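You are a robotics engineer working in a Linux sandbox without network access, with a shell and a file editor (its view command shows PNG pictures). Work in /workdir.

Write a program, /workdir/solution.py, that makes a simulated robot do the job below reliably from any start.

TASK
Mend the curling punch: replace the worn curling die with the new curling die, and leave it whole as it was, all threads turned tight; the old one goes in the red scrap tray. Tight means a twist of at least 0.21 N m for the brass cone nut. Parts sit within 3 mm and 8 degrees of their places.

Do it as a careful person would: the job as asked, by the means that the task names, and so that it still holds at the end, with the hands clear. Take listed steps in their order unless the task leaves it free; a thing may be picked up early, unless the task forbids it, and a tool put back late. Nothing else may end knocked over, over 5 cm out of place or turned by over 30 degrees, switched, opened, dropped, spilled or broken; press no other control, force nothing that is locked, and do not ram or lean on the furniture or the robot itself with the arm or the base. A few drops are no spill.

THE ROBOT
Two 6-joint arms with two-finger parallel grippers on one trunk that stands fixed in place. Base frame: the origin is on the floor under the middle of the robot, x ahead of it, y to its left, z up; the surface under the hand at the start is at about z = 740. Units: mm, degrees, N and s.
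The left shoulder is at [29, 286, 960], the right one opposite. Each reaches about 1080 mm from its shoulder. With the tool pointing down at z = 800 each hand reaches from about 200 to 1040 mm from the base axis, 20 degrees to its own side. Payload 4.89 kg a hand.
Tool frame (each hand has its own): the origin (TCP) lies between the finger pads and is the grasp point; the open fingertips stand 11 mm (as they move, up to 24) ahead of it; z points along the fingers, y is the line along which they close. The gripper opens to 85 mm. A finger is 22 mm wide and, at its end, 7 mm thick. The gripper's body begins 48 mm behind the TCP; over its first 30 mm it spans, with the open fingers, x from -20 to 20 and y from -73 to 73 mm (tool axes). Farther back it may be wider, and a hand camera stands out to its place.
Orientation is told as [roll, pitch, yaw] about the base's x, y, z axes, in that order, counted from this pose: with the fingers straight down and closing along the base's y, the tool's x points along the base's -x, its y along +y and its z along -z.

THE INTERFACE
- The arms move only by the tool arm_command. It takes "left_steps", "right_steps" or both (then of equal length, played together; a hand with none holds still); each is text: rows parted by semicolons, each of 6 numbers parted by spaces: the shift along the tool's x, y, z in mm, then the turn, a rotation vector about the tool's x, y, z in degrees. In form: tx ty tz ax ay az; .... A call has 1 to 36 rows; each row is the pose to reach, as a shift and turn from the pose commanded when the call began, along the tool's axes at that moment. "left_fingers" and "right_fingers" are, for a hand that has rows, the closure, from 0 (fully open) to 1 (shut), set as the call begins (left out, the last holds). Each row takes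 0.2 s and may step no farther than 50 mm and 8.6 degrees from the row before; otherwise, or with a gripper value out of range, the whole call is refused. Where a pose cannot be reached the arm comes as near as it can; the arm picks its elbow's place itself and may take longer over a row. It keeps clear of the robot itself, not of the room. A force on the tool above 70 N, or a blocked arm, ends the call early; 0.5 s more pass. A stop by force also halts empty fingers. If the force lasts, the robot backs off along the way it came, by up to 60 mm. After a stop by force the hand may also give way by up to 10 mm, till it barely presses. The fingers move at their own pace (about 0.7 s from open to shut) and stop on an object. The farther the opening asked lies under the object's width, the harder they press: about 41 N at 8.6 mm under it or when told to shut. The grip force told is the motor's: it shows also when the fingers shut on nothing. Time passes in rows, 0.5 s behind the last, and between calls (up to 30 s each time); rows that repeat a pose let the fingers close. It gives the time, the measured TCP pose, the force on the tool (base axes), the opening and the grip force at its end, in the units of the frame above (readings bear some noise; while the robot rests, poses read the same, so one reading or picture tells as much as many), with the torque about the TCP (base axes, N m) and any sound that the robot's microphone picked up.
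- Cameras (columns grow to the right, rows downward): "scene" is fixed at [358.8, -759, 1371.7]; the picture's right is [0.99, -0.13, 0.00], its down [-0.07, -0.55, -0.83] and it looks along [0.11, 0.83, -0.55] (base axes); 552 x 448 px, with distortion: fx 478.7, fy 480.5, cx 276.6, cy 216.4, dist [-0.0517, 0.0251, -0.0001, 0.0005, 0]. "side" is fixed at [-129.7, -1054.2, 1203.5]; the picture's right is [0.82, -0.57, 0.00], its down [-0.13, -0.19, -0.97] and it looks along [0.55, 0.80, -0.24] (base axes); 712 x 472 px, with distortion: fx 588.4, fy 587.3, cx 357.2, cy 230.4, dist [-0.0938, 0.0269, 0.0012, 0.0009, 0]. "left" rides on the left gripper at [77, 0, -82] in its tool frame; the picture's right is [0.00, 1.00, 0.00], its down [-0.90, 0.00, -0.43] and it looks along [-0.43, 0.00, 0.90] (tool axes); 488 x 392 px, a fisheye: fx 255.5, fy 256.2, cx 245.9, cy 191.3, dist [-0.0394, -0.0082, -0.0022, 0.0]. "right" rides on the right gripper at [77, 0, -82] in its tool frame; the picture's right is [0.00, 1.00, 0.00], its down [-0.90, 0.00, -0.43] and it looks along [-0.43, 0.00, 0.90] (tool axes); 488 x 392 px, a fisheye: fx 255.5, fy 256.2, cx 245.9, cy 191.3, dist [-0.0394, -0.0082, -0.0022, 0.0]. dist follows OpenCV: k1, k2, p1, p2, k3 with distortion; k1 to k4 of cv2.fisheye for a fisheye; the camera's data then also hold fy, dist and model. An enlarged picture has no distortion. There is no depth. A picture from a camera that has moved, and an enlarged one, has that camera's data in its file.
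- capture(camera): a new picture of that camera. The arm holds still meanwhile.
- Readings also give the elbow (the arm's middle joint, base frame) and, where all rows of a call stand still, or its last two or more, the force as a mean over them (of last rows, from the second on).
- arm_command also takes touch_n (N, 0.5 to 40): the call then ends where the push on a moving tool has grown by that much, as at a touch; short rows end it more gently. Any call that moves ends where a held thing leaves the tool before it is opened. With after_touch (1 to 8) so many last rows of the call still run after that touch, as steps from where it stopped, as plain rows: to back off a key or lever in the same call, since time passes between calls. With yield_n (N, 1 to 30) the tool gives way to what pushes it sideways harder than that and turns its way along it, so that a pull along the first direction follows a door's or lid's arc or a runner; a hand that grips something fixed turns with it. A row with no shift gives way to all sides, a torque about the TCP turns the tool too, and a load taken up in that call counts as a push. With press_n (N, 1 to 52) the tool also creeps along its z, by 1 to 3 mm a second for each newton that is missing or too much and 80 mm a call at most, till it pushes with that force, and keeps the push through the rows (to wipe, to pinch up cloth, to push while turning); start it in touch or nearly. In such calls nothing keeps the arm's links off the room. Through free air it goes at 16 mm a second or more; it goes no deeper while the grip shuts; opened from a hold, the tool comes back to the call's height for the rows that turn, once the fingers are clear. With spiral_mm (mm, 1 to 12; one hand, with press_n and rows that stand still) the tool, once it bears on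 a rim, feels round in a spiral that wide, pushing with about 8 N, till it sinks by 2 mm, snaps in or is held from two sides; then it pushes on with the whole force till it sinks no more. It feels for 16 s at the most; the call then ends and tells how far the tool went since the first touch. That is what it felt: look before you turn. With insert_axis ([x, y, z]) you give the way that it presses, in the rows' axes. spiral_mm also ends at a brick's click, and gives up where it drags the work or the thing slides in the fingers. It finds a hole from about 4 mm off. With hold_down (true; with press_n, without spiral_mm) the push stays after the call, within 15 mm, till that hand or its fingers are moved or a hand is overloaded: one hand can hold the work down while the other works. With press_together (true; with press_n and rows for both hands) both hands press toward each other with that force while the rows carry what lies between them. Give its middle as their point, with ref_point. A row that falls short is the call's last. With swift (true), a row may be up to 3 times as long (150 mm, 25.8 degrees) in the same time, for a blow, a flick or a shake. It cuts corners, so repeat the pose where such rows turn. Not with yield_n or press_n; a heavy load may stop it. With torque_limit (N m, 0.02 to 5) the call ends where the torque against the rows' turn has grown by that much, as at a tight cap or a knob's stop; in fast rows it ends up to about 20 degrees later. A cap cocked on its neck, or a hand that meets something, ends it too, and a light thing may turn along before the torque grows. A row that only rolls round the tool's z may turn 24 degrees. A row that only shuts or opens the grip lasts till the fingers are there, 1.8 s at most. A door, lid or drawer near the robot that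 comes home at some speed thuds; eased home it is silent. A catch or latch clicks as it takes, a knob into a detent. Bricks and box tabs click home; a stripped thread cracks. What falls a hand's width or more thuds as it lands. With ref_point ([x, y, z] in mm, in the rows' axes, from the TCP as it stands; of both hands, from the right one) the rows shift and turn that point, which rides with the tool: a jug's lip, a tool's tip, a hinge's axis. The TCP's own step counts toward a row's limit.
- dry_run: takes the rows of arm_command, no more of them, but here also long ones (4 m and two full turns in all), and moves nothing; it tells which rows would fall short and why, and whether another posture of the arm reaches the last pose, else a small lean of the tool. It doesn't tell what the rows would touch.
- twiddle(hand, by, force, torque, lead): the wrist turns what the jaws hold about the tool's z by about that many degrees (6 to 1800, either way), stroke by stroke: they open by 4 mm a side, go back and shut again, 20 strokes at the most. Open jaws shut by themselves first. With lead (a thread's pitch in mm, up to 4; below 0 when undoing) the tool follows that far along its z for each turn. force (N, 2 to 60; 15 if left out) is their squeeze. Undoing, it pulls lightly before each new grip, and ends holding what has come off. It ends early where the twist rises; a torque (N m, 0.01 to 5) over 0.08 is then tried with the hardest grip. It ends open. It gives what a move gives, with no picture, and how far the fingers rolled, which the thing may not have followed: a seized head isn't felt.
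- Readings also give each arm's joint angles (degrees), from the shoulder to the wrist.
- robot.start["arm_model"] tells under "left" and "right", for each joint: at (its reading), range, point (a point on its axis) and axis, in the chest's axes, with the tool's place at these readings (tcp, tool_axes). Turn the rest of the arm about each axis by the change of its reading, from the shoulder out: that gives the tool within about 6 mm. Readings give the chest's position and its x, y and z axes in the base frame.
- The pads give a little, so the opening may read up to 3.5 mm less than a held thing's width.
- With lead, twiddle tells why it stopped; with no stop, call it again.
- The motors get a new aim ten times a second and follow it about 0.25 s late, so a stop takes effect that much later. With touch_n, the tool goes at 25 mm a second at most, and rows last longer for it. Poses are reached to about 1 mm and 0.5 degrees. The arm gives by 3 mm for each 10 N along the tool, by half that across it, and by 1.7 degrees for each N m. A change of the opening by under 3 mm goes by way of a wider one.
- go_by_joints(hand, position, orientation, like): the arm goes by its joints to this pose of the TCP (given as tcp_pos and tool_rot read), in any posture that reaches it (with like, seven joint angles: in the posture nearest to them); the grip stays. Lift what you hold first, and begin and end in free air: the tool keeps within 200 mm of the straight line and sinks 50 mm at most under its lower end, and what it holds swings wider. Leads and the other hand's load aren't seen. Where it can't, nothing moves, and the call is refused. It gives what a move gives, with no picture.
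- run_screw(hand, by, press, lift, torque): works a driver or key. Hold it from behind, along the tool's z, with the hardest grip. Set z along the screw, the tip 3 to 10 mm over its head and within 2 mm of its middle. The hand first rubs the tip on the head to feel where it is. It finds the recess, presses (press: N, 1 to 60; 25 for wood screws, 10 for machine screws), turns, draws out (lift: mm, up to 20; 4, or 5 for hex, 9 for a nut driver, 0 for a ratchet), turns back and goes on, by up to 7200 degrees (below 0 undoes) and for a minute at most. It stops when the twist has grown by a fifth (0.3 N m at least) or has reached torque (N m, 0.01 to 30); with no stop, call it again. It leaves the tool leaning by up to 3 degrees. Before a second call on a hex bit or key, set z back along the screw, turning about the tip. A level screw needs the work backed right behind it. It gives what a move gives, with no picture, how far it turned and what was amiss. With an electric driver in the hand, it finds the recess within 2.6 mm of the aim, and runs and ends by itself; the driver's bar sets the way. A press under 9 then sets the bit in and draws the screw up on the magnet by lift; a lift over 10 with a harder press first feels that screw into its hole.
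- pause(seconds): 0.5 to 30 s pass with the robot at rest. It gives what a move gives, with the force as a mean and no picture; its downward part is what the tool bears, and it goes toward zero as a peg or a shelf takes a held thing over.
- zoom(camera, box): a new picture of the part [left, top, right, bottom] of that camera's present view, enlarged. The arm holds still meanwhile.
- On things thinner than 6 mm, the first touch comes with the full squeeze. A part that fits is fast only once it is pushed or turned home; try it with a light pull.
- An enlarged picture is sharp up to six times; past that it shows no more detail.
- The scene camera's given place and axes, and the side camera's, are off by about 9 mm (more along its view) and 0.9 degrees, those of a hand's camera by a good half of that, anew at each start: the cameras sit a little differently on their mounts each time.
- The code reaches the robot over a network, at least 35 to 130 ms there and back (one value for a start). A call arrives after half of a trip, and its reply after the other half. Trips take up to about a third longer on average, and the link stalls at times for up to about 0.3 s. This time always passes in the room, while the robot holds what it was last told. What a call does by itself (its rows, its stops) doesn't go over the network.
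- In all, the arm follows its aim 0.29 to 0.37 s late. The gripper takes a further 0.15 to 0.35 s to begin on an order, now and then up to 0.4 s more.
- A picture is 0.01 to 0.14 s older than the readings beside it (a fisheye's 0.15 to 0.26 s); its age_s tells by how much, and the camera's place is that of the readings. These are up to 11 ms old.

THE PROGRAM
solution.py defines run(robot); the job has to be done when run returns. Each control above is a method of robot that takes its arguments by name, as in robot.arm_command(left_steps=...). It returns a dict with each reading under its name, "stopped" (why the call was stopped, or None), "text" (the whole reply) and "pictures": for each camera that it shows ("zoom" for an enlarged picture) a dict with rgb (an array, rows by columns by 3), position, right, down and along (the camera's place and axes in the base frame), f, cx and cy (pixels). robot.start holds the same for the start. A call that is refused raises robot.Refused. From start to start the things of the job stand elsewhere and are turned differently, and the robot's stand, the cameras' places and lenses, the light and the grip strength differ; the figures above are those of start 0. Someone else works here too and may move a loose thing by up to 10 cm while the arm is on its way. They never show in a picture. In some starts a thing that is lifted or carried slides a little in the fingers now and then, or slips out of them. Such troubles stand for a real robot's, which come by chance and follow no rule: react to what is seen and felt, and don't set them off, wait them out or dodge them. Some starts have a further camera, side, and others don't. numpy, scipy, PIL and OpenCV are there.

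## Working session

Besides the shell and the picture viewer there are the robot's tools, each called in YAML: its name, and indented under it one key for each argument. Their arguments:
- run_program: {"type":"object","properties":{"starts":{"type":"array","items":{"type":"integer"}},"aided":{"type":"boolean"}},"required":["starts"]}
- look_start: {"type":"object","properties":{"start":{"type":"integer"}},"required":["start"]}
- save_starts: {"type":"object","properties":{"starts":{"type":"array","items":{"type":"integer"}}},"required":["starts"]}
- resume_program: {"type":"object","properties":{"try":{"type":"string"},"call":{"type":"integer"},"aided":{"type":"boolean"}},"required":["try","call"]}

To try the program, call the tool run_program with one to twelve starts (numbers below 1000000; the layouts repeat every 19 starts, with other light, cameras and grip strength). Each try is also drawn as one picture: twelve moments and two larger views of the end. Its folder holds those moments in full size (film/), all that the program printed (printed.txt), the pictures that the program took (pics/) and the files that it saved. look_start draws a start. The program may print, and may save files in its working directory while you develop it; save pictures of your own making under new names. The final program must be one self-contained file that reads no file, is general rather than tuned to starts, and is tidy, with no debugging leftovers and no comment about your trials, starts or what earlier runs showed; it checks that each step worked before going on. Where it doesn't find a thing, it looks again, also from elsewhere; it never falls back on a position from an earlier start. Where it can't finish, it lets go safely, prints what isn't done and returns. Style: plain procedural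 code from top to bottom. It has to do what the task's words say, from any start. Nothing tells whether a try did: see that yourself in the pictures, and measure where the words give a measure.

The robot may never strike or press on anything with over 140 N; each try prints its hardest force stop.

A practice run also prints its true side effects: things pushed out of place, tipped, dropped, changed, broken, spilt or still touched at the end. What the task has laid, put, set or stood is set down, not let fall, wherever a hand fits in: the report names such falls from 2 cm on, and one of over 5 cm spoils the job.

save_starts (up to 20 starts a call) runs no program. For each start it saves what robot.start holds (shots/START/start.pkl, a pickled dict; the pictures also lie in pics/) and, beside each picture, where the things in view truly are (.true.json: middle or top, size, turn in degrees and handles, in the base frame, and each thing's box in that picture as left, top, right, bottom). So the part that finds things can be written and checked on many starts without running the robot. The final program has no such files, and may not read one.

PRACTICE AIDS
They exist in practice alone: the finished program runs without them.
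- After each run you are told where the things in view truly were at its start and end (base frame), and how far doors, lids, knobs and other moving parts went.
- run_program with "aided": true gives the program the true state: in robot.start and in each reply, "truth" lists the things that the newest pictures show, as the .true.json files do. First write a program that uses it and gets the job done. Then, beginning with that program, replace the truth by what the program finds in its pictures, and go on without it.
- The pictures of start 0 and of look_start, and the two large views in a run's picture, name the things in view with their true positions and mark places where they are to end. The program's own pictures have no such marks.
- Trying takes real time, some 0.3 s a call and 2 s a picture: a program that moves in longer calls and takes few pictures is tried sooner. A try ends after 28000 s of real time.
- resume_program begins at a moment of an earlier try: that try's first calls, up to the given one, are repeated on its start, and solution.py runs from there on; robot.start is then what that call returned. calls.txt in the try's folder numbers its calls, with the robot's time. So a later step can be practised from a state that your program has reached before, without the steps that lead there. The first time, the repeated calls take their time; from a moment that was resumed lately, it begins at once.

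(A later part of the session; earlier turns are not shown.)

```bash
cd /workdir && cat src/d_work.py
```

```text
# ---------------------------------------------------------------- getting about

LOOKOUT, TRAVEL, HOVER = 390.0, 178.0, 70.0
ANY_YAW = np.arange(-180, 180, 15)


def clear_height(start, end):
    """How high the hand must go to pass over all that stands between these places."""
    if S.bench.heights is None:
        return LOOKOUT
    near = apart(S.bench.points[..., None, :], np.linspace(start[:2], end[:2], 12)).min(-1) < 95
    return max(TRAVEL, S.bench.heights[near].max(initial=0) + 45)


def in_reach_over(place, height):
    return at_height(place, min(height, ceiling(place)))


def travel(place, yaw, height=TRAVEL, opening=None):
    """Go up clear of all that stands on the way, across, and down to this height over the place."""
    if apart(place, S.aim) > 20:
        level = max(height, clear_height(S.aim, place))
        if S.aim[2] < in_reach_over(S.aim, level)[2] - 3:
            move(in_reach_over(S.aim, level))
        if level > height:
            move(in_reach_over(place, level), yaw, opening=opening)
    move(in_reach_over(place, height), yaw, opening=opening)


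def missing_room(place, axes, opening, ignore=0.0):
    """By how much the hand and wrist, placed like this, come nearer than 20 mm to the things on the bench."""
    corners = [(11, opening / 2 + 7, 22), (13, opening / 2 + 22, -8), (20, 73, -35), (20, 50, -35), (38, 38, -78),
               (38, 38, -130)]
    hand = [[x * ahead, y * side, z] for ahead in (-1, 0, 1) for side in (-1, 1) for x, y, z in corners]
    hand += [[x, y, -62] for x in (55, 80, 100) for y in (-22, 22)]
    wrist = place - WRIST_UP * axes[:, 2]
    aside = turned(middle_yaw(wrist) * UP)[:, 1]
    back = np.cross(aside, axes[:, 2])
    back = WRIST_BACK * back / np.linalg.norm(back)
    joints = wrist + np.array([0 * back, back, back + arm_side() * WRIST_ASIDE * aside])
    heights, distance, room = S.bench.heights, apart(S.bench.points, place), 20
    near = (heights > 0) & (distance < 160) & (S.bench.known | (distance > ignore))
    for points, radius, cells in ((place + hand @ axes.T, 6, near), (joints, 64, heights > 60)):
        gaps = apart(points[:, None], S.bench.points[cells]) - radius + 6
        room = gaps[S.table + heights[cells] > points[:, 2:] - radius].min(initial=room)
    return 20 - room


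def usable_yaws(place, yaws):
    """Those of these yaws that the last joint allows at this place."""
    middle = middle_yaw(place)
    return [middle + turn for turn in wrapped(np.asarray(yaws) - middle) if abs(turn) <= 150]


def clear_yaw(place, opening, yaws=ANY_YAW, ignore=0.0):
    """Of these yaws, a near one that leaves the hand most room at this place, and the room that is missing."""
    options = [(yaw, missing_room(place, tool_axes(yaw), opening, ignore)) for yaw in usable_yaws(place, yaws)]
    return min(options, key=lambda option: 24 * option[1] + abs(option[0] - S.yaw))


def choose_hand(place):
    """Work with the hand on this side and draw the other away."""
    hand, other = ("left", "right") if place[1] > -30 else ("right", "left")
    if hand != S.hand:
        take_hand(other)
        move(in_reach_over(S.aim, LOOKOUT))
        move(at_height([450, 520 * arm_side()], LOOKOUT), 0)
        take_hand(hand)
        move(in_reach_over(S.aim, LOOKOUT), opening=FULL_OPENING)


# ---------------------------------------------------------------- finding things

def punch_places():
    """Likely places of the punch: by the first pictures, then by looking along the bench."""
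    yield from punch_guesses([as_view(picture) for picture in S.robot.start["pictures"].values()], [600, 0], 500)
    for place in ([480, 0], [480, 300], [480, -300], [750, 150], [750, -150]):
        choose_hand(place)
        travel(place, 0, LOOKOUT)
        yield from punch_guesses([wide_view()], place, 300)[:1]


def measure_stud():
    """Place the stud and the hand's camera by views from several sides; tells whether enough of them agree."""
    views, pixels, middle = [], [], middle_yaw(S.stud)

    def misfit(values):
        off = [(project(view, values[6:], values[:6]) - pixel) / view.scale / 0.1 for view, pixel in zip(views, pixels)]
        return np.r_[np.ravel(off), values[:3] / 4, values[3:6] / 0.5, (values[8] - S.table - STUD_TIP) / 4]

    for yaw, lean, offset in ((-middle, 0, [0, 0, 260]), (0, 0, [0, 0, 130]), (0, 20, [0, 0, 50]), (0, -20, [0, 0, 50]),
                              (70, 0, [25, -75, 50]), (0, 0, [85, 0, 50]), (-70, 0, [25, 75, 50]), (0, 0, [0, 0, 35])):
        if not views and offset[2] < 100:
            return False
        move(S.stud, middle + yaw, turned(middle * UP) @ [lean, 0, 0], pivot=offset, step=25)
        view = close_view(S.stud - 15 * UP, 45)
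        tip = find_stud(view, S.stud, 18)
        if tip is not None:
            views.append(view)
            pixels.append(project(view, tip))
            result = least_squares(misfit, np.r_[S.mount, S.stud])
            S.mount, S.stud = result.x[:6], result.x[6:]
    return len(views) >= 6 and np.abs(result.fun[:-7]).max() < 8


def find_punch():
    for guess in punch_places():
        choose_hand(guess)
        if ceiling(guess) < LOOKOUT:
            continue
        S.mount = np.zeros(6)
        travel(guess, 0, LOOKOUT)
        for foot in punch_guesses([wide_view()], guess, 70)[:1]:
            S.stud = at_height(foot, STUD_TIP)
            if measure_stud():
                S.table = S.stud[2] - STUD_TIP
                NUT.place = CONE.place = WORN.place = S.stud
                return
    raise Trouble("the punch was not found")


def lookouts():
    """Wide views of the bench round the punch, each from another side; they keep the map up to date."""
    for shift, yaw in (([0, 0], 0), ([110, 60], 0), ([-40, 170], -40), ([-40, -170], 40), ([-80, 0], 0)):
        if ceiling(S.stud[:2] + shift) > LOOKOUT - 50:
            travel(S.stud[:2] + shift, yaw, LOOKOUT)
            view = wide_view()
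            S.tray = find_tray(view) or S.tray
            map_bench(view)
            yield view


def survey():
    return next(lookouts())


def part_places(part):
    """Where the part may be: where it was last, and then what the wide views show."""
    if part.place is not None:
        yield part.place
    for view in lookouts():
        for guess in part_guesses(view, part):
            if ceiling(guess) > TRAVEL - 40 and (height_at(guess) < 100 or apart(guess, S.stud) < 66):
                yield guess


def on_punch(place):
    return apart(place, S.stud) < 10


def in_tray(place):
    return from_tray_middle(place) < 40


def look_at(part, guess, reach):
    """Look for the part, any way up, within reach of the guess; tells whether it is there."""
    if on_punch(guess):
        floors, reach, searches = part.floors, 4, [(0,), (10,)]
    else:
        floors = [TRAY_FLOOR] if in_tray(guess) else [0, PLATE] if apart(guess, S.stud) < 65 else [0]
        searches = [(0, 180), (90,), (12, 25, 40, 60, 78, 102, 120, 140, 155, 168)]
    view = close_view(at_height(guess, np.mean(floors) + part.half), np.hypot(part.radius, part.half) + reach + 4)
    poses = []
    for tilts in searches:
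        poses.append(fit_resting(view, part, guess, floors, reach, tilts))
        if poses[-1].match > 0.8:
            break
    best = max(poses, key=lambda pose: pose.match)
    if best.match > 0.53:
        part.pose, part.place = best, best.middle
    return best.match > 0.53


# ---------------------------------------------------------------- taking and setting down

def grip(part):
    if abs(set_opening(0) + 2 - 2 * part.radius) < 5:
        S.held, part.place = part, None
    return S.held is not None


def release(opening):
    """Let go, and note how the part is left."""
    place, axes = tool_pose()
    part, S.held = S.held, None
    part.place = place + axes @ S.hold.middle
    part.pose = SimpleNamespace(middle=part.place, axes=axes @ S.hold.axes)
    set_opening(opening)


def lift():
    if S.aim[2] > S.table + TRAVEL - 3:
        return
    if not on_punch(S.aim):
        move(in_reach_over(S.aim, TRAVEL), step=20)
    elif move(at_height(S.aim, TRAVEL), step=5, touch=20):
        raise Trouble("the hand is caught on the spindle")


def note_hold(part):
    """How the part, as it was last seen, sits in the fingers that have shut on it."""
    place, axes = tool_pose()
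    S.hold = SimpleNamespace(middle=(part.pose.middle - place) @ axes * [1, 0, 1], axes=axes.T @ part.pose.axes)


def grip_yaw(part, middle, axis):
    """A yaw with room for the hand, at which the fingers close across the part's axis."""
    if on_punch(middle):
        return 0
    yaws = ANY_YAW if abs(axis[2]) > 0.99 else heading(axis) + np.array([0, 180])
    return clear_yaw(middle + part.hold * UP, part.opening, yaws, ignore=part.radius + 12)[0]


def take(part):
    """Find the part, grip it as it lies and lift it clear of everything."""
    for guess in part_places(part):
        travel(guess, grip_yaw(part, at_height(guess, part.half), UP), clear_height(guess, guess), part.opening)
        if not look_at(part, guess, 20):
            continue
        if on_punch(part.place) and part is NUT:
            return unscrew_nut()
        if not on_punch(part.place):
            yaw = grip_yaw(part, part.place, part.pose.axes[:, 2])
            if abs(yaw - S.yaw) > 20:
                move(S.aim, yaw)
            travel(part.place, yaw, max(HOVER, part.place[2] - S.table + part.radius + 34))
            if not look_at(part, part.place, 8):
                continue
        move([*part.place[:2], S.aim[2]])
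        move(part.place + part.hold * UP, step=5, touch=6)
        if S.aim[2] < part.place[2] + 22 and grip(part):
            note_hold(part)
            return lift()
        set_opening(part.opening)
        lift()
    raise Missing("the %s was not found or could not be gripped" % part.name)


def look_in_hand():
    """See how the part sits in the fingers, for it may have slid; tells whether that could be made out."""
    settle()
    check_grip()
    place, axes = tool_pose()
    view = close_view(place + axes @ S.hold.middle, np.hypot(S.held.radius, S.held.half) + 14)
    pose = fit_held(view, S.held, S.hold)
    if pose.match > 0.32:
        S.hold = pose
    return pose.match > 0.32


def held_middle():
    place, axes = tool_pose()
    return place + axes @ S.hold.middle


def stance(axis):
    """The nearest way for a part to rest: upright, upside down or on its side."""
    level = axis * ([0, 0, 1] if abs(axis[2]) > 0.6 else [1, 1, 0])
    return level / np.linalg.norm(level)


def bring(middle, yaw, **options):
    """Move the held part's middle to this place, with the hand leaning so that the part stands square."""
    axis = tool_axes(yaw) @ S.hold.axes[:, 2]
    lean = np.degrees(np.cross(axis, stance(axis)))
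    return move(middle, yaw, lean * 20 / max(20, np.linalg.norm(lean)), pivot=S.hold.middle, **options)


def set_down(place, floor, opening):
    """Lower the held part till it stands and let go; False if it met something higher than the floor."""
    part, doubt = S.held, 10 if look_in_hand() else 25
    bring(at_height(place, floor + part.radius + 36), S.yaw, step=25)
    rest = at_height(place, floor + rest_height(part, S.axes @ S.hold.axes[:, 2]))
    if not (bring(rest + 8 * UP, S.yaw, step=4, touch=4) or bring(rest - doubt * UP, S.yaw, step=1.5, touch=4)):
        raise Trouble("the %s did not come to stand" % part.name)
    if held_middle()[2] > rest[2] + doubt:
        lift()
        return False
    release(opening)
    return True


def look_back(part):
    """Draw the open hand up from the part just set down; tells whether it is there."""
    move(at_height(S.aim, max(HOVER, part.place[2] - S.table + part.radius + 34)), step=12)
    return look_at(part, part.place, 10)


def bare_spots():
    """Bare places with room for the hand; best are those near the punch, well inside the bench and the reach."""
    bench, distance = S.bench, apart(S.bench.points, S.stud)
    openness = ndimage.gaussian_filter(bench.bare.astype(float), 70 / 4, mode="constant")
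    margin = body_margin(bench.points)
    scores = np.minimum(bench.room, 65) + 100 * openness - 0.12 * distance + 0.4 * np.minimum(margin, 100)
    usable = (bench.room > 45) & (distance > 110) & (margin > 20) & (ceiling(bench.points) > TRAVEL)
    return peaks(bench.points, scores * usable, 0, 55, 16)


def put_at(spot, yaw, opening):
    """Set the held part down on this spot, if it is still bare."""
    travel(spot, yaw)
    points = grid(spot, 44, 4)
    looks = seen_from_above(wide_view(), points)
    inside = looks["seen"] & (apart(points, spot) < 44)
    return looks["green"][inside].sum() >= 0.85 * inside.sum() and set_down(spot, 0, opening)


def put_on_bench(part):
    for spot in bare_spots():
        yaw, cramped = clear_yaw(at_height(spot, part.half + part.hold), part.opening)
        if cramped < 8 and put_at(spot, yaw, part.opening):
            return look_back(part)
    raise Trouble("there is no bare place for the %s" % part.name)


def tray_yaw():
    return clear_yaw(at_height(S.tray.place, 26), 68, S.tray.yaw + np.arange(45, 360, 90))[0]


def tray_stands():
    """Look at the tray from just beside it; tells whether it is still where it was."""
    yaw, last = tray_yaw(), S.tray
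    travel(last.place + turned(yaw * UP) @ [25, 0, 0], yaw)
    S.tray = find_tray(wide_view())
    return S.tray is not None and apart(last.place, S.tray.place) < 10


def put_in_tray(part):
    for attempt in range(5):
        if S.tray is None and not any(S.tray for _ in lookouts()):
            break
        if tray_stands():
            travel(S.tray.place, tray_yaw())
            if set_down(S.tray.place, TRAY_FLOOR, 68):
                return look_back(part) and scrapped()
    raise Trouble("the scrap tray was not found or would not take the die")


def scrapped():
    """Whether a view of the bench shows the worn die in the tray."""
    return any(in_tray(guess) for view in islice(lookouts(), 2) for guess in part_guesses(view, WORN))


# ---------------------------------------------------------------- standing a fallen part up

TILTS = (-35, 55)


def fingertip(opening):
    """How far the fingertips stand ahead of the TCP."""
    return np.sqrt(57.15 ** 2 - (opening / 2 - 4.9) ** 2) - 32


def tilt_lean(yaw, tilt):
    """The lean about the fingers' closing line; above zero it lifts the camera's side."""
    return tool_axes(yaw)[:, 1] * tilt


def turning_places(part):
    """Bare spots, each with a yaw at which the hand has the room and the reach to tilt both ways."""
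    options = []
    for rank, spot in enumerate(bare_spots()):
        for yaw in usable_yaws(spot, ANY_YAW):
            leans = [tool_axes(yaw, tilt_lean(yaw, tilt)) for tilt in TILTS]
            cramped = max(missing_room(at_height(spot, 26), axes, part.opening) for axes in leans)
            options.append((cramped + rank, cramped, spot, yaw, leans))
    for _, cramped, spot, yaw, leans in sorted(options, key=lambda option: option[0]):
        approach = [(at_height(spot, TRAVEL), tool_axes(turn)) for turn in np.linspace(S.yaw, yaw, 4)]
        poses = [(at_height(spot, 5) - back * axes[:, 2], axes) for axes in leans + leans[:1] for back in (45, 0)]
        if cramped < 12 and within_reach(approach + poses):
            yield spot, yaw


def quarter_turn(part, spot, heights, tilts):
    """Grip the part at one tilt and stand it down at the other; heights: of its middle, before and after."""
    downs = [np.array([-np.sin(t), 0, np.cos(t)]) for t in np.radians(tilts)]
    middle = fingertip(2 * part.radius) * UP + sum(
        down * max(11 * abs(down[0]) + 2 - height, -8) for down, height in zip(downs, heights))
    first, second = (tilt_lean(S.yaw, tilt) for tilt in tilts)
    move(at_height(spot, heights[0] + 8), lean=first, pivot=middle, step=5)
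    move(at_height(spot, heights[0]), lean=first, pivot=middle, step=2, touch=5)
    if not grip(part):
        raise Trouble("the %s got away while it was being turned" % part.name)
    note_hold(part)
    clear = at_height(spot, np.hypot(*heights) + 6)
    move(clear, lean=first, pivot=middle, step=5)
    move(clear, lean=second, pivot=middle)
    move(at_height(spot, heights[1] - 6), lean=second, pivot=middle, step=1.5, touch=4)
    release(2 * part.radius + 10)


def stand_up(part):
    """Set the held part down and turn it upright by quarter turns; the open fingers keep it from rolling off."""
    for spot, yaw in turning_places(part):
        if put_at(spot, yaw, 2 * part.radius + 10):
            axis = S.hold.axes[:, 2]
            upside_down = stance(S.axes @ axis)[2] < 0
            if upside_down:
                quarter_turn(part, spot, (part.half, part.radius), TILTS)
            quarter_turn(part, spot, (part.radius, part.half), TILTS if upside_down or axis[0] > 0 else TILTS[::-1])
            return move(at_height(S.aim, HOVER + 20), step=12)
    raise Trouble("there is no room to turn the %s over" % part.name)


def pick(part):
    """Take the part so that it hangs upright in the fingers; the scrap may hang any way."""
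    for attempt in range(4):
        take(part)
        upright = part.pose.axes[2, 2]
        if upright > 0.96 or part is WORN:
            return
        if upright > 0.6:
            put_on_bench(part)
        else:
            stand_up(part)
    raise Trouble("the %s could not be stood upright" % part.name)


# ---------------------------------------------------------------- the spindle

THREAD, HOME = 7.0, 3.0
TIGHT, TIGHT_ENOUGH = 0.35, 0.27


def measure_seat():
    for yaw in (0, 25, -25):
        travel(S.stud, yaw, opening=FULL_OPENING)
        S.seat_spin = find_seat(close_view(at_height(S.stud, 70), 24))
        if S.seat_spin is not None:
            return
    raise Trouble("the bare seat of the die is not seen")


def put_on_spindle(part):
    """Lower the held part over the spindle down to its seat; the nut only down to its thread."""
    seat = at_height(S.stud, part.seat + (THREAD if part is NUT else 0))
    yaw = np.clip(S.yaw, -30, 30)
    travel(S.stud, yaw)
    for attempt in range(5):
        if not look_in_hand():
            raise Trouble("the %s does not sit in the fingers as it should" % part.name)
        if len(part.flats):
            yaw += wrapped(S.seat_spin - heading(tool_axes(yaw) @ S.hold.axes[:, 0]), 60)
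        if attempt == 0:
            bring(at_height(S.stud, STUD_TIP + part.half + 14), yaw, step=5)
        else:
            bring([*S.stud[:2], held_middle()[2]], yaw, step=1)
        bring(seat - 4 * UP, yaw, step=2, touch=5)
        if held_middle()[2] > seat[2] + 2:
            send([np.zeros(6)] * 2, press_n=10, spiral_mm=3)
            aim_at_reading()
            bring(seat - 4 * UP, yaw, step=2, touch=5)
        if held_middle()[2] < seat[2] + 2:
            release(part.opening)
            move(at_height(S.aim, TRAVEL), step=10)
            return look_at(part, seat, 4) and (abs(part.place[2] - seat[2]) < 3 or part is NUT)
        move(S.aim + 5 * UP, step=2)
    raise Trouble("the %s does not go down the spindle" % part.name)


def nut_height():
    """Look how far the nut stands over the height that it has when it is home."""
    set_opening(NUT.opening)
    move(at_height(S.stud, TRAVEL), step=10)
    home = at_height(S.stud, NUT.seat)
    pose = rough_pose(close_view(home + 3 * UP, 28), NUT, home, np.eye(3), np.outer(np.arange(-3, 12, 0.25), UP))
    if pose.match < 0.3:
        raise Trouble("the nut is not seen on the stud")
    NUT.pose, NUT.place = pose, pose.middle
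    return pose.middle[2] - home[2]


def grip_nut(turn):
    """Swing the open hand to this turn of its last joint and grip the nut on the stud."""
    yaw = middle_yaw(S.stud) + turn
    set_opening(42)
    if abs(yaw - S.yaw) > 1:
        roll(yaw - S.yaw, pace=24)
    trust_reading(1.0)
    if move(NUT.place + NUT.hold * UP, yaw, step=4, touch=8) or abs(set_opening(0) - 2 * NUT.radius) > 4:
        raise Trouble("the nut could not be gripped on the stud")


def nut_holds():
    """Try the gripped nut with a light pull."""
    send([[0, 0, -rise, 0, 0, 0] for rise in (1, 2, 3, 3, 3, 3)])
    pull = -reading("ft_force")[2]
    send([[0, 0, sink, 0, 0, 0] for sink in (1.5, 3)])
    return pull > 3


def unscrew_nut():
    """Turn the nut back, stroke by stroke, till it lifts off the stud."""
    nut_height()
    for stroke in range(12):
        grip_nut(-150)
        if roll(300, rise=300 / 360):
            raise Trouble("the nut does not turn")
        NUT.place[2] += 300 / 360
        if not nut_holds():
            note_hold(NUT)
            S.held, NUT.place = NUT, None
            if not move(at_height(S.aim, TRAVEL), step=2, touch=8):
                return
            S.held, NUT.place = None, NUT.pose.middle
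    raise Trouble("the nut does not come off")


def tighten_nut():
    """Turn on slowly till the twist rises, then by small steps till three of them in a row read tight."""
    S.twist, twists = 0.0, [0.0, 0.0]
    grip_nut(75)
    if roll(-68, pace=2, torque_limit=0.2):
        while S.twist < TIGHT and len(twists) < 25:
            roll(-3)
            twists.append(reading("ft_torque")[2])
            S.twist = max(S.twist, np.mean(twists[-3:]))
    return nut_height() < HOME and S.twist > TIGHT_ENOUGH


def screw_nut_on():
    """Turn the nut on, stroke by stroke, and tighten it; False if it jams before it is home."""
    nut_height()
    for stroke in range(16):
        grip_nut(150)
        before = S.yaw
        if stroke < 2:
            stopped = roll(-300, press_n=4, torque_limit=0.12)
            S.aim[2] = reading("tcp_pos")[2]
        else:
            stopped = roll(-300, rise=-300 / 360, torque_limit=0.12)
        turn = before - S.yaw
        NUT.place[2] = max(NUT.place[2] - turn / 360, S.table + NUT.seat)
        if stopped and nut_height() < HOME:
            if tighten_nut():
                return True
        elif turn < 45:
            break
    return False


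def put_nut_on(part):
    return put_on_spindle(part) and screw_nut_on()


# ---------------------------------------------------------------- the job

def back_off():
    """After a mishap: open the hand if it is empty, and raise it."""
    if S.held is None:
        set_opening(76)
    lift()


def carry(part, put):
    """Pick the part and put it; begin anew if it is lost on the way or does not end as it should."""
    reason = "it did not end where it should"
    for attempt in range(7):
        try:
            if S.held:
                put_on_bench(S.held)
            pick(part)
            if put(part):
                return
        except Missing:
            raise
        except (Trouble, S.robot.Refused) as trouble:
            reason = trouble
            print("Trying again: %s." % trouble)
            if S.held is None and part.place is None and apart(S.aim, S.stud) < 40:
                part.place = S.stud
            with suppress(Trouble):
                back_off()
    raise Trouble(reason)


def take_nut_off():
    survey()
    carry(NUT, put_on_bench)


def take_cone_off():
    survey()
    carry(CONE, put_on_bench)


def scrap_worn_die():
    survey()
    try:
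        carry(WORN, put_in_tray)
    except Missing:
        if not scrapped():
            raise


def fit_new_die():
    measure_seat()
    carry(NEW, put_on_spindle)


def fit_cone():
    survey()
    carry(CONE, put_on_spindle)


def fit_and_tighten_nut():
    survey()
    carry(NUT, put_nut_on)


def check_scrap_tray():
    if not scrapped():
        carry(WORN, put_in_tray)


def lower_here(part):
    move(at_height(S.aim, 20), step=5, touch=4)
    release(part.opening)


def let_go():
    """Stand what is still held on the bench, or failing that on what is under it, and draw the hand back."""
    for put in (put_on_bench, lower_here):
        with suppress(Trouble, S.robot.Refused):
            if S.held:
                put(S.held)
    with suppress(Trouble, S.robot.Refused):
        back_off()


def begin(robot):
    S.robot, S.reply, S.rested = robot, robot.start, None
    S.hand, S.held, S.tray, S.table, S.mount, S.stud = None, None, None, 740.0, np.zeros(6), np.zeros(3)
    S.bench = SimpleNamespace(heights=None, seen=False, bare=False, pale=False)
    NEW.place = None


def run(robot):
    begin(robot)
    steps = [find_punch, take_nut_off, take_cone_off, scrap_worn_die, fit_new_die, fit_cone, fit_and_tighten_nut,
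             check_scrap_tray]
    for number, step in enumerate(steps):
        try:
            step()
        except (Trouble, robot.Refused) as trouble:
            let_go()
            left = ", ".join(todo.__name__.replace("_", " ") for todo in steps[number:])
            print("Stopped: %s. Not done: %s." % (trouble, left))
            return
    print("The punch is mended; the nut bore a twist of %.2f N m." % S.twist)
```

```bash
cd /workdir && cat src/dev.py src/x_tip.py ana.py show.py t13.py; ls runs | tail -30; ls runs/021_start31 | head -30; df -h /workdir | tail -1
```

```text
# ---- development harness
import pickle as _pk, time as _tm, builtins as _bi, sys as _sys, traceback as _tb
def _short(ts):
    return ' | '.join('%s %d %d %d y%d t%d' % (t['name'][:5], *t['centre'], t['yaw'], t['tilt']) for t in ts or [] if 'centre' in t and ('cone' in t['name'] or 'die' in t['name'] or 'tray' in t['name']))
class _Proxy:
    def __init__(s, robot):
        s._r = robot; s.start = robot.start; s.Refused = robot.Refused; s.truth = robot.start.get('truth'); s.n = 0
        s.f = open('log.txt', 'w'); s.t0 = _tm.time()
        _pk.dump(dict(robot.start), open('start.pkl', 'wb'))
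    def __getattr__(s, name):
        def call(**kw):
            r = getattr(s._r, name)(**kw); s.n += 1
            fr = _sys._getframe(1); names = []
            while fr and len(names) < 6:
                if fr.f_code.co_name not in ('send', 'call', 'run', '<module>', '<listcomp>', '<genexpr>') and not fr.f_code.co_name.startswith('_'): names.append(fr.f_code.co_name)
                fr = fr.f_back
            h = getattr(S, 'hand', 'left') or 'left'
            if r.get('truth') and r.get('pictures'): s.truth = r['truth']
            who = '<'.join(names[:4])
            if name in ('zoom', 'capture'):
                pic = list(r['pictures'].values())[0]
                st = {k: v for k, v in S.__dict__.items() if k in ('mount', 'stud', 'table', 'tray', 'seat_spin', 'hold')}
                _pk.dump(dict(pic=pic, who=names, reply={k: v for k, v in S.reply.items() if k not in ('pictures', 'truth')}, truth=r.get('truth'), hand=h, camera=kw['camera'], mount=getattr(S, 'mount', None), state=st, held=S.held and S.held.name), open('v%03d.pkl' % s.n, 'wb'))
                s.f.write('#%d %s %s %s\n' % (s.n, name, who, _short(r.get('truth'))))
            elif name == 'dry_run': s.f.write('#%d dry %s %s\n' % (s.n, who, r['text'][:130]))
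            elif name != 'pause' or 'tighten' in who or r.get('stopped') or 'sound' in r['text']:
                extra = [l for l in r['text'].split('\n') if not l.startswith(('left_', 'right_', 'chest', 'clock', 'left joints', 'right joints'))]
                s.f.write('#%d %s t=%s p=%s r=%s F=%s T=%s w=%s g=%s %s\n' % (s.n, who, r.get('clock'), r.get(h + '_tcp_pos'), r.get(h + '_tool_rot'), r.get(h + '_ft_force'), r.get(h + '_ft_torque'), r.get(h + '_grip_width'), r.get(h + '_gripper_force'), ' '.join(extra).replace('the force on the tool changed by as much as was asked', 'TOUCH').split('; the commanded')[0][:200]))
            s.f.flush()
            return r
        return call
def log(*a):
    np.set_printoptions(precision=2, suppress=True, linewidth=200)
    _bi.print('   >>', *a, file=S.robot.f, flush=True)
def _fmt(r):
    if isinstance(r, SimpleNamespace): return ' '.join('%s=%s' % (k, _fmt(v[:, 2] if k == 'axes' else v)) for k, v in r.__dict__.items() if k != 'part')
    if isinstance(r, (list, tuple)): return '[' + ', '.join(_fmt(x) for x in r) + ']'
    if isinstance(r, (float, np.floating)): return '%.2f' % r
    if isinstance(r, np.ndarray): return str(np.round(r, 2).tolist())
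    return str(r)
def _wrap(name, after=None):
    f = globals().get(name)
    if f is None: return
    def _w(*a, **k):
        r = f(*a, **k); log(name, *[x.name for x in a if hasattr(x, 'name')], _fmt(r), after() if after else ''); return r
    _w.__name__ = name
    globals()[name] = _w
for _n in 'fit_resting fit_held find_tray part_guesses punch_guesses clear_yaw nut_height nut_holds scrapped'.split(): _wrap(_n)
_wrap('measure_stud', lambda: _fmt([S.stud, S.mount])); _wrap('measure_seat', lambda: _fmt(S.seat_spin))
def print(*a, **k):
    _bi.print(*a, **k); log('PRINT', *a)
_run = run
def run(robot):
    try: _run(_Proxy(robot))
    except Exception: _tb.print_exc(file=_sys.stdout)
    print('robot time', S.reply.get('clock'), 'real %.0f' % (_tm.time() - S.robot.t0))

def _pics(part, spot, h):
    y = S.yaw
    move(at_height(S.aim, 90), step=12)
    for yaw, z in ((y, 85), (middle_yaw(spot) + 60, 178), (middle_yaw(spot) - 60, 85)):
        move(at_height(spot, z), yaw)
        close_view(at_height(spot, h), np.hypot(part.radius, part.half) + (12 if z < 100 else 24))
def _tip(part, n):
    survey(); pick(part)
    for spot, yaw in turning_places(part):
        if put_at(spot, yaw, part.opening): break
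    hs = [part.half, part.radius]
    for k in range(n):
        quarter_turn(part, spot, hs, TILTS); hs = hs[::-1]
    _pics(part, spot, hs[0]); part.place = None
    log('TIPPED', part.name, n)
def _run(robot):
    begin(robot)
    find_punch(); take_nut_off(); take_cone_off()
    for part, n in ((NUT, 1), (NUT, 2), (CONE, 1), (CONE, 2), (NEW, 2)):
        try:
            _tip(part, n); carry(part, put_on_bench); print('recovered', part.name, n)
        except Trouble as t: print('FAILED', part.name, n, t); let_go()
import pickle,glob,sys,os,re,time
import numpy as np
for f in sorted(glob.glob('/workdir/src/[a-h]_*.py')): exec(compile(open(f).read(),f,'exec'))
np.set_printoptions(precision=2,suppress=True,linewidth=180)
S.mount=np.zeros(6); S.table=740.; S.held=None
N={'brass cone nut':NUT,'nylon pilot cone':CONE,'new curling die':NEW,'worn curling die':WORN}
def log(*a): pass
_st={}
def start_of(f):
    n=int(re.search(r'start(\d+)',f).group(1)); d=os.path.dirname(f)
    p=d+'/start.pkl' if os.path.exists(d+'/start.pkl') else '/workdir/shots/%d/start.pkl'%n
    if p not in _st: _st[p]=pickle.load(open(p,'rb'))
    return _st[p]
def load(f,state=True):
    d=pickle.load(open(f,'rb')); S.robot=SimpleNamespace(start=start_of(f))
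    S.reply=d['reply']; S.hand=d['hand']; v=as_view(d['pic'],d.get('camera',d['hand'])==d['hand']); v.truth={t['name']:t for t in d['truth'] or []}; v.who=d['who']; v.mount=d['mount']; v.reply=d['reply']
    if state and d.get('state'): S.__dict__.update(d['state'])
    v.held=d.get('held'); S.held=next((p for p in N.values() if p.name==v.held),None)
    v.file=f
    return v
def subject(v):
    """the part nearest the picture's middle"""
    best=None
    for name,t in v.truth.items():
        if name in N and 'centre' in t:
            c=np.array(t['centre']); u=np.linalg.norm(project(v,c)-244)
            if v.held: u=0 if N[name].name==v.held else 999
            elif apart(c,S.stud)<10: u=-c[2] if u<400 else 999
            if u<150 and (best is None or u<best[0]): best=(u,N[name],t)
    if best:
        v.scale=v.focal[0]/np.linalg.norm(np.array(best[2]['centre'])-v.position); return best[1:]
    return None,None
def save(ims,out,cols=4):
    ims=[np.clip(i,0,255).astype(np.uint8) for i in ims]; ims=[np.dstack([i]*3) if i.ndim==2 else i for i in ims]
    h=max(i.shape[0] for i in ims); w=max(i.shape[1] for i in ims); rows=(len(ims)+cols-1)//cols
    W=np.zeros((h*rows,w*cols,3),np.uint8)
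    for k,i in enumerate(ims): W[h*(k//cols):h*(k//cols)+i.shape[0],w*(k%cols):w*(k%cols)+i.shape[1]]=i
    cv2.imwrite(out,W[...,::-1])
def draw(v,edges,col=(255,0,255),im=None):
    im=v.rgb.copy() if im is None else im
    for u in project(v,edges[:,0] if edges.ndim==3 else edges): cv2.circle(im,(int(round(u[0])),int(round(u[1]))),1,col,-1)
    return im
def drawpose(v,p,r,text=''):
    im=draw(v,placed(outline(p,(v.position-r.middle)@r.axes),r.middle,r.axes)); cv2.putText(im,text,(3,14),0,0.5,(255,255,0),1); return im
from ana import *
d=sys.argv[1]; ims=[]
fs=[f'{d}/v{int(n):03d}.pkl' for n in sys.argv[3:]] if len(sys.argv)>3 else sorted(glob.glob(d+'/v*.pkl'))
cols=int(sys.argv[2]); w=min(488,1950//cols)
for f in fs:
    x=pickle.load(open(f,'rb')); i=np.array(x['pic']['rgb']); i=cv2.resize(i,(w,w*i.shape[0]//i.shape[1]),interpolation=cv2.INTER_AREA)
    cv2.putText(i,f[-7:-4]+' '+' '.join(x['who'][1:3])[:26],(3,12),0,0.4,(255,255,0),1); ims.append(i)
save(ims,'pics/m.png',cols)
# whole-dataset check: held and resting fits against the truth
from ana import *
from collections import defaultdict
pat=sys.argv[1]; only=sys.argv[2] if len(sys.argv)>2 else ''
res=defaultdict(list)
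for f in sorted(glob.glob('runs/%s/v*.pkl'%pat)):
    v=load(f)
    if v.model or 'measure_stud' in v.who or 'measure_seat' in v.who: continue
    p,t=subject(v)
    if p is None or only not in p.name: continue
    c=np.array(t['centre'])
    if v.held:
        if 20<t['tilt']<160: continue
        r=fit_held(v,p,SimpleNamespace(middle=np.array([0,0,p.hold]),axes=FINGERS_DOWN if t['tilt']<90 else np.eye(3)))
        e=v.tool[0]+v.tool[1]@r.middle-c; ax=v.tool[1]@r.axes
        res[p.name,'held'].append([*(e@v.tool[1]),np.degrees(ax[:,2]@v.tool[1][:,0]),r.match,r.colour])
        if abs(res[p.name,'held'][-1][3])>2.5+t['tilt'] or np.abs(e).max()>1.6: print(f,p.name,t['tilt'],np.array(res[p.name,'held'][-1]))
    else:
        on=apart(c,S.stud)<10
        fl=[c[2]-740-p.half] if t['tilt']%180<3 else [0]
        rs=[fit_resting(v,p,c+[3,-2,0],fl,8,[tl]) for tl in (0,180)+(() if on or t['tilt']==0 else (90,))]
        k=0 if t['tilt']<45 else 1 if t['tilt']>135 else 2; r=rs[k]; other=max(x.match for x in rs if x is not r)
        res[p.name,'punch' if on else ['up','flipped','lying'][k]].append([*(r.middle-c),r.match,r.match-other,r.colour])
        if r.match-other<0.05 or apart(r.middle,c)>1.6: print(f,p.name,t['tilt'],np.array(res[p.name,'punch' if on else ['up','flipped','lying'][k]][-1]))
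for k,a in sorted(res.items()):
    a=np.array(a); print(k,len(a),'\n  mean',a.mean(0),'sd',a.std(0),'\n  min',a.min(0),'max',a.max(0))
015_start28
015_start29
015_start30
016_start19
016_start23
016_start25
016_start29
017_start0
017_start19
017_start21
017_start23
018_start31
018_start32
018_start33
018_start34
018_start35
018_start36
018_start37
018_start38
019_start34
020_start36
020_start37
021_start31
021_start34
021_start39
021_start40
021_start41
021_start42
021_start43
021_start44
calls.txt
film
film.png
log.txt
pics
printed.txt
solution.py
start.pkl
v006.pkl
v009.pkl
v012.pkl
v015.pkl
v018.pkl
v021.pkl
v024.pkl
v027.pkl
v030.pkl
v033.pkl
v036.pkl
v040.pkl
v100.pkl
v101.pkl
v108.pkl
v113.pkl
v116.pkl
v123.pkl
v124.pkl
v134.pkl
v137.pkl
v140.pkl
/dev/vda        252G  4.2G   78G   6% /
```

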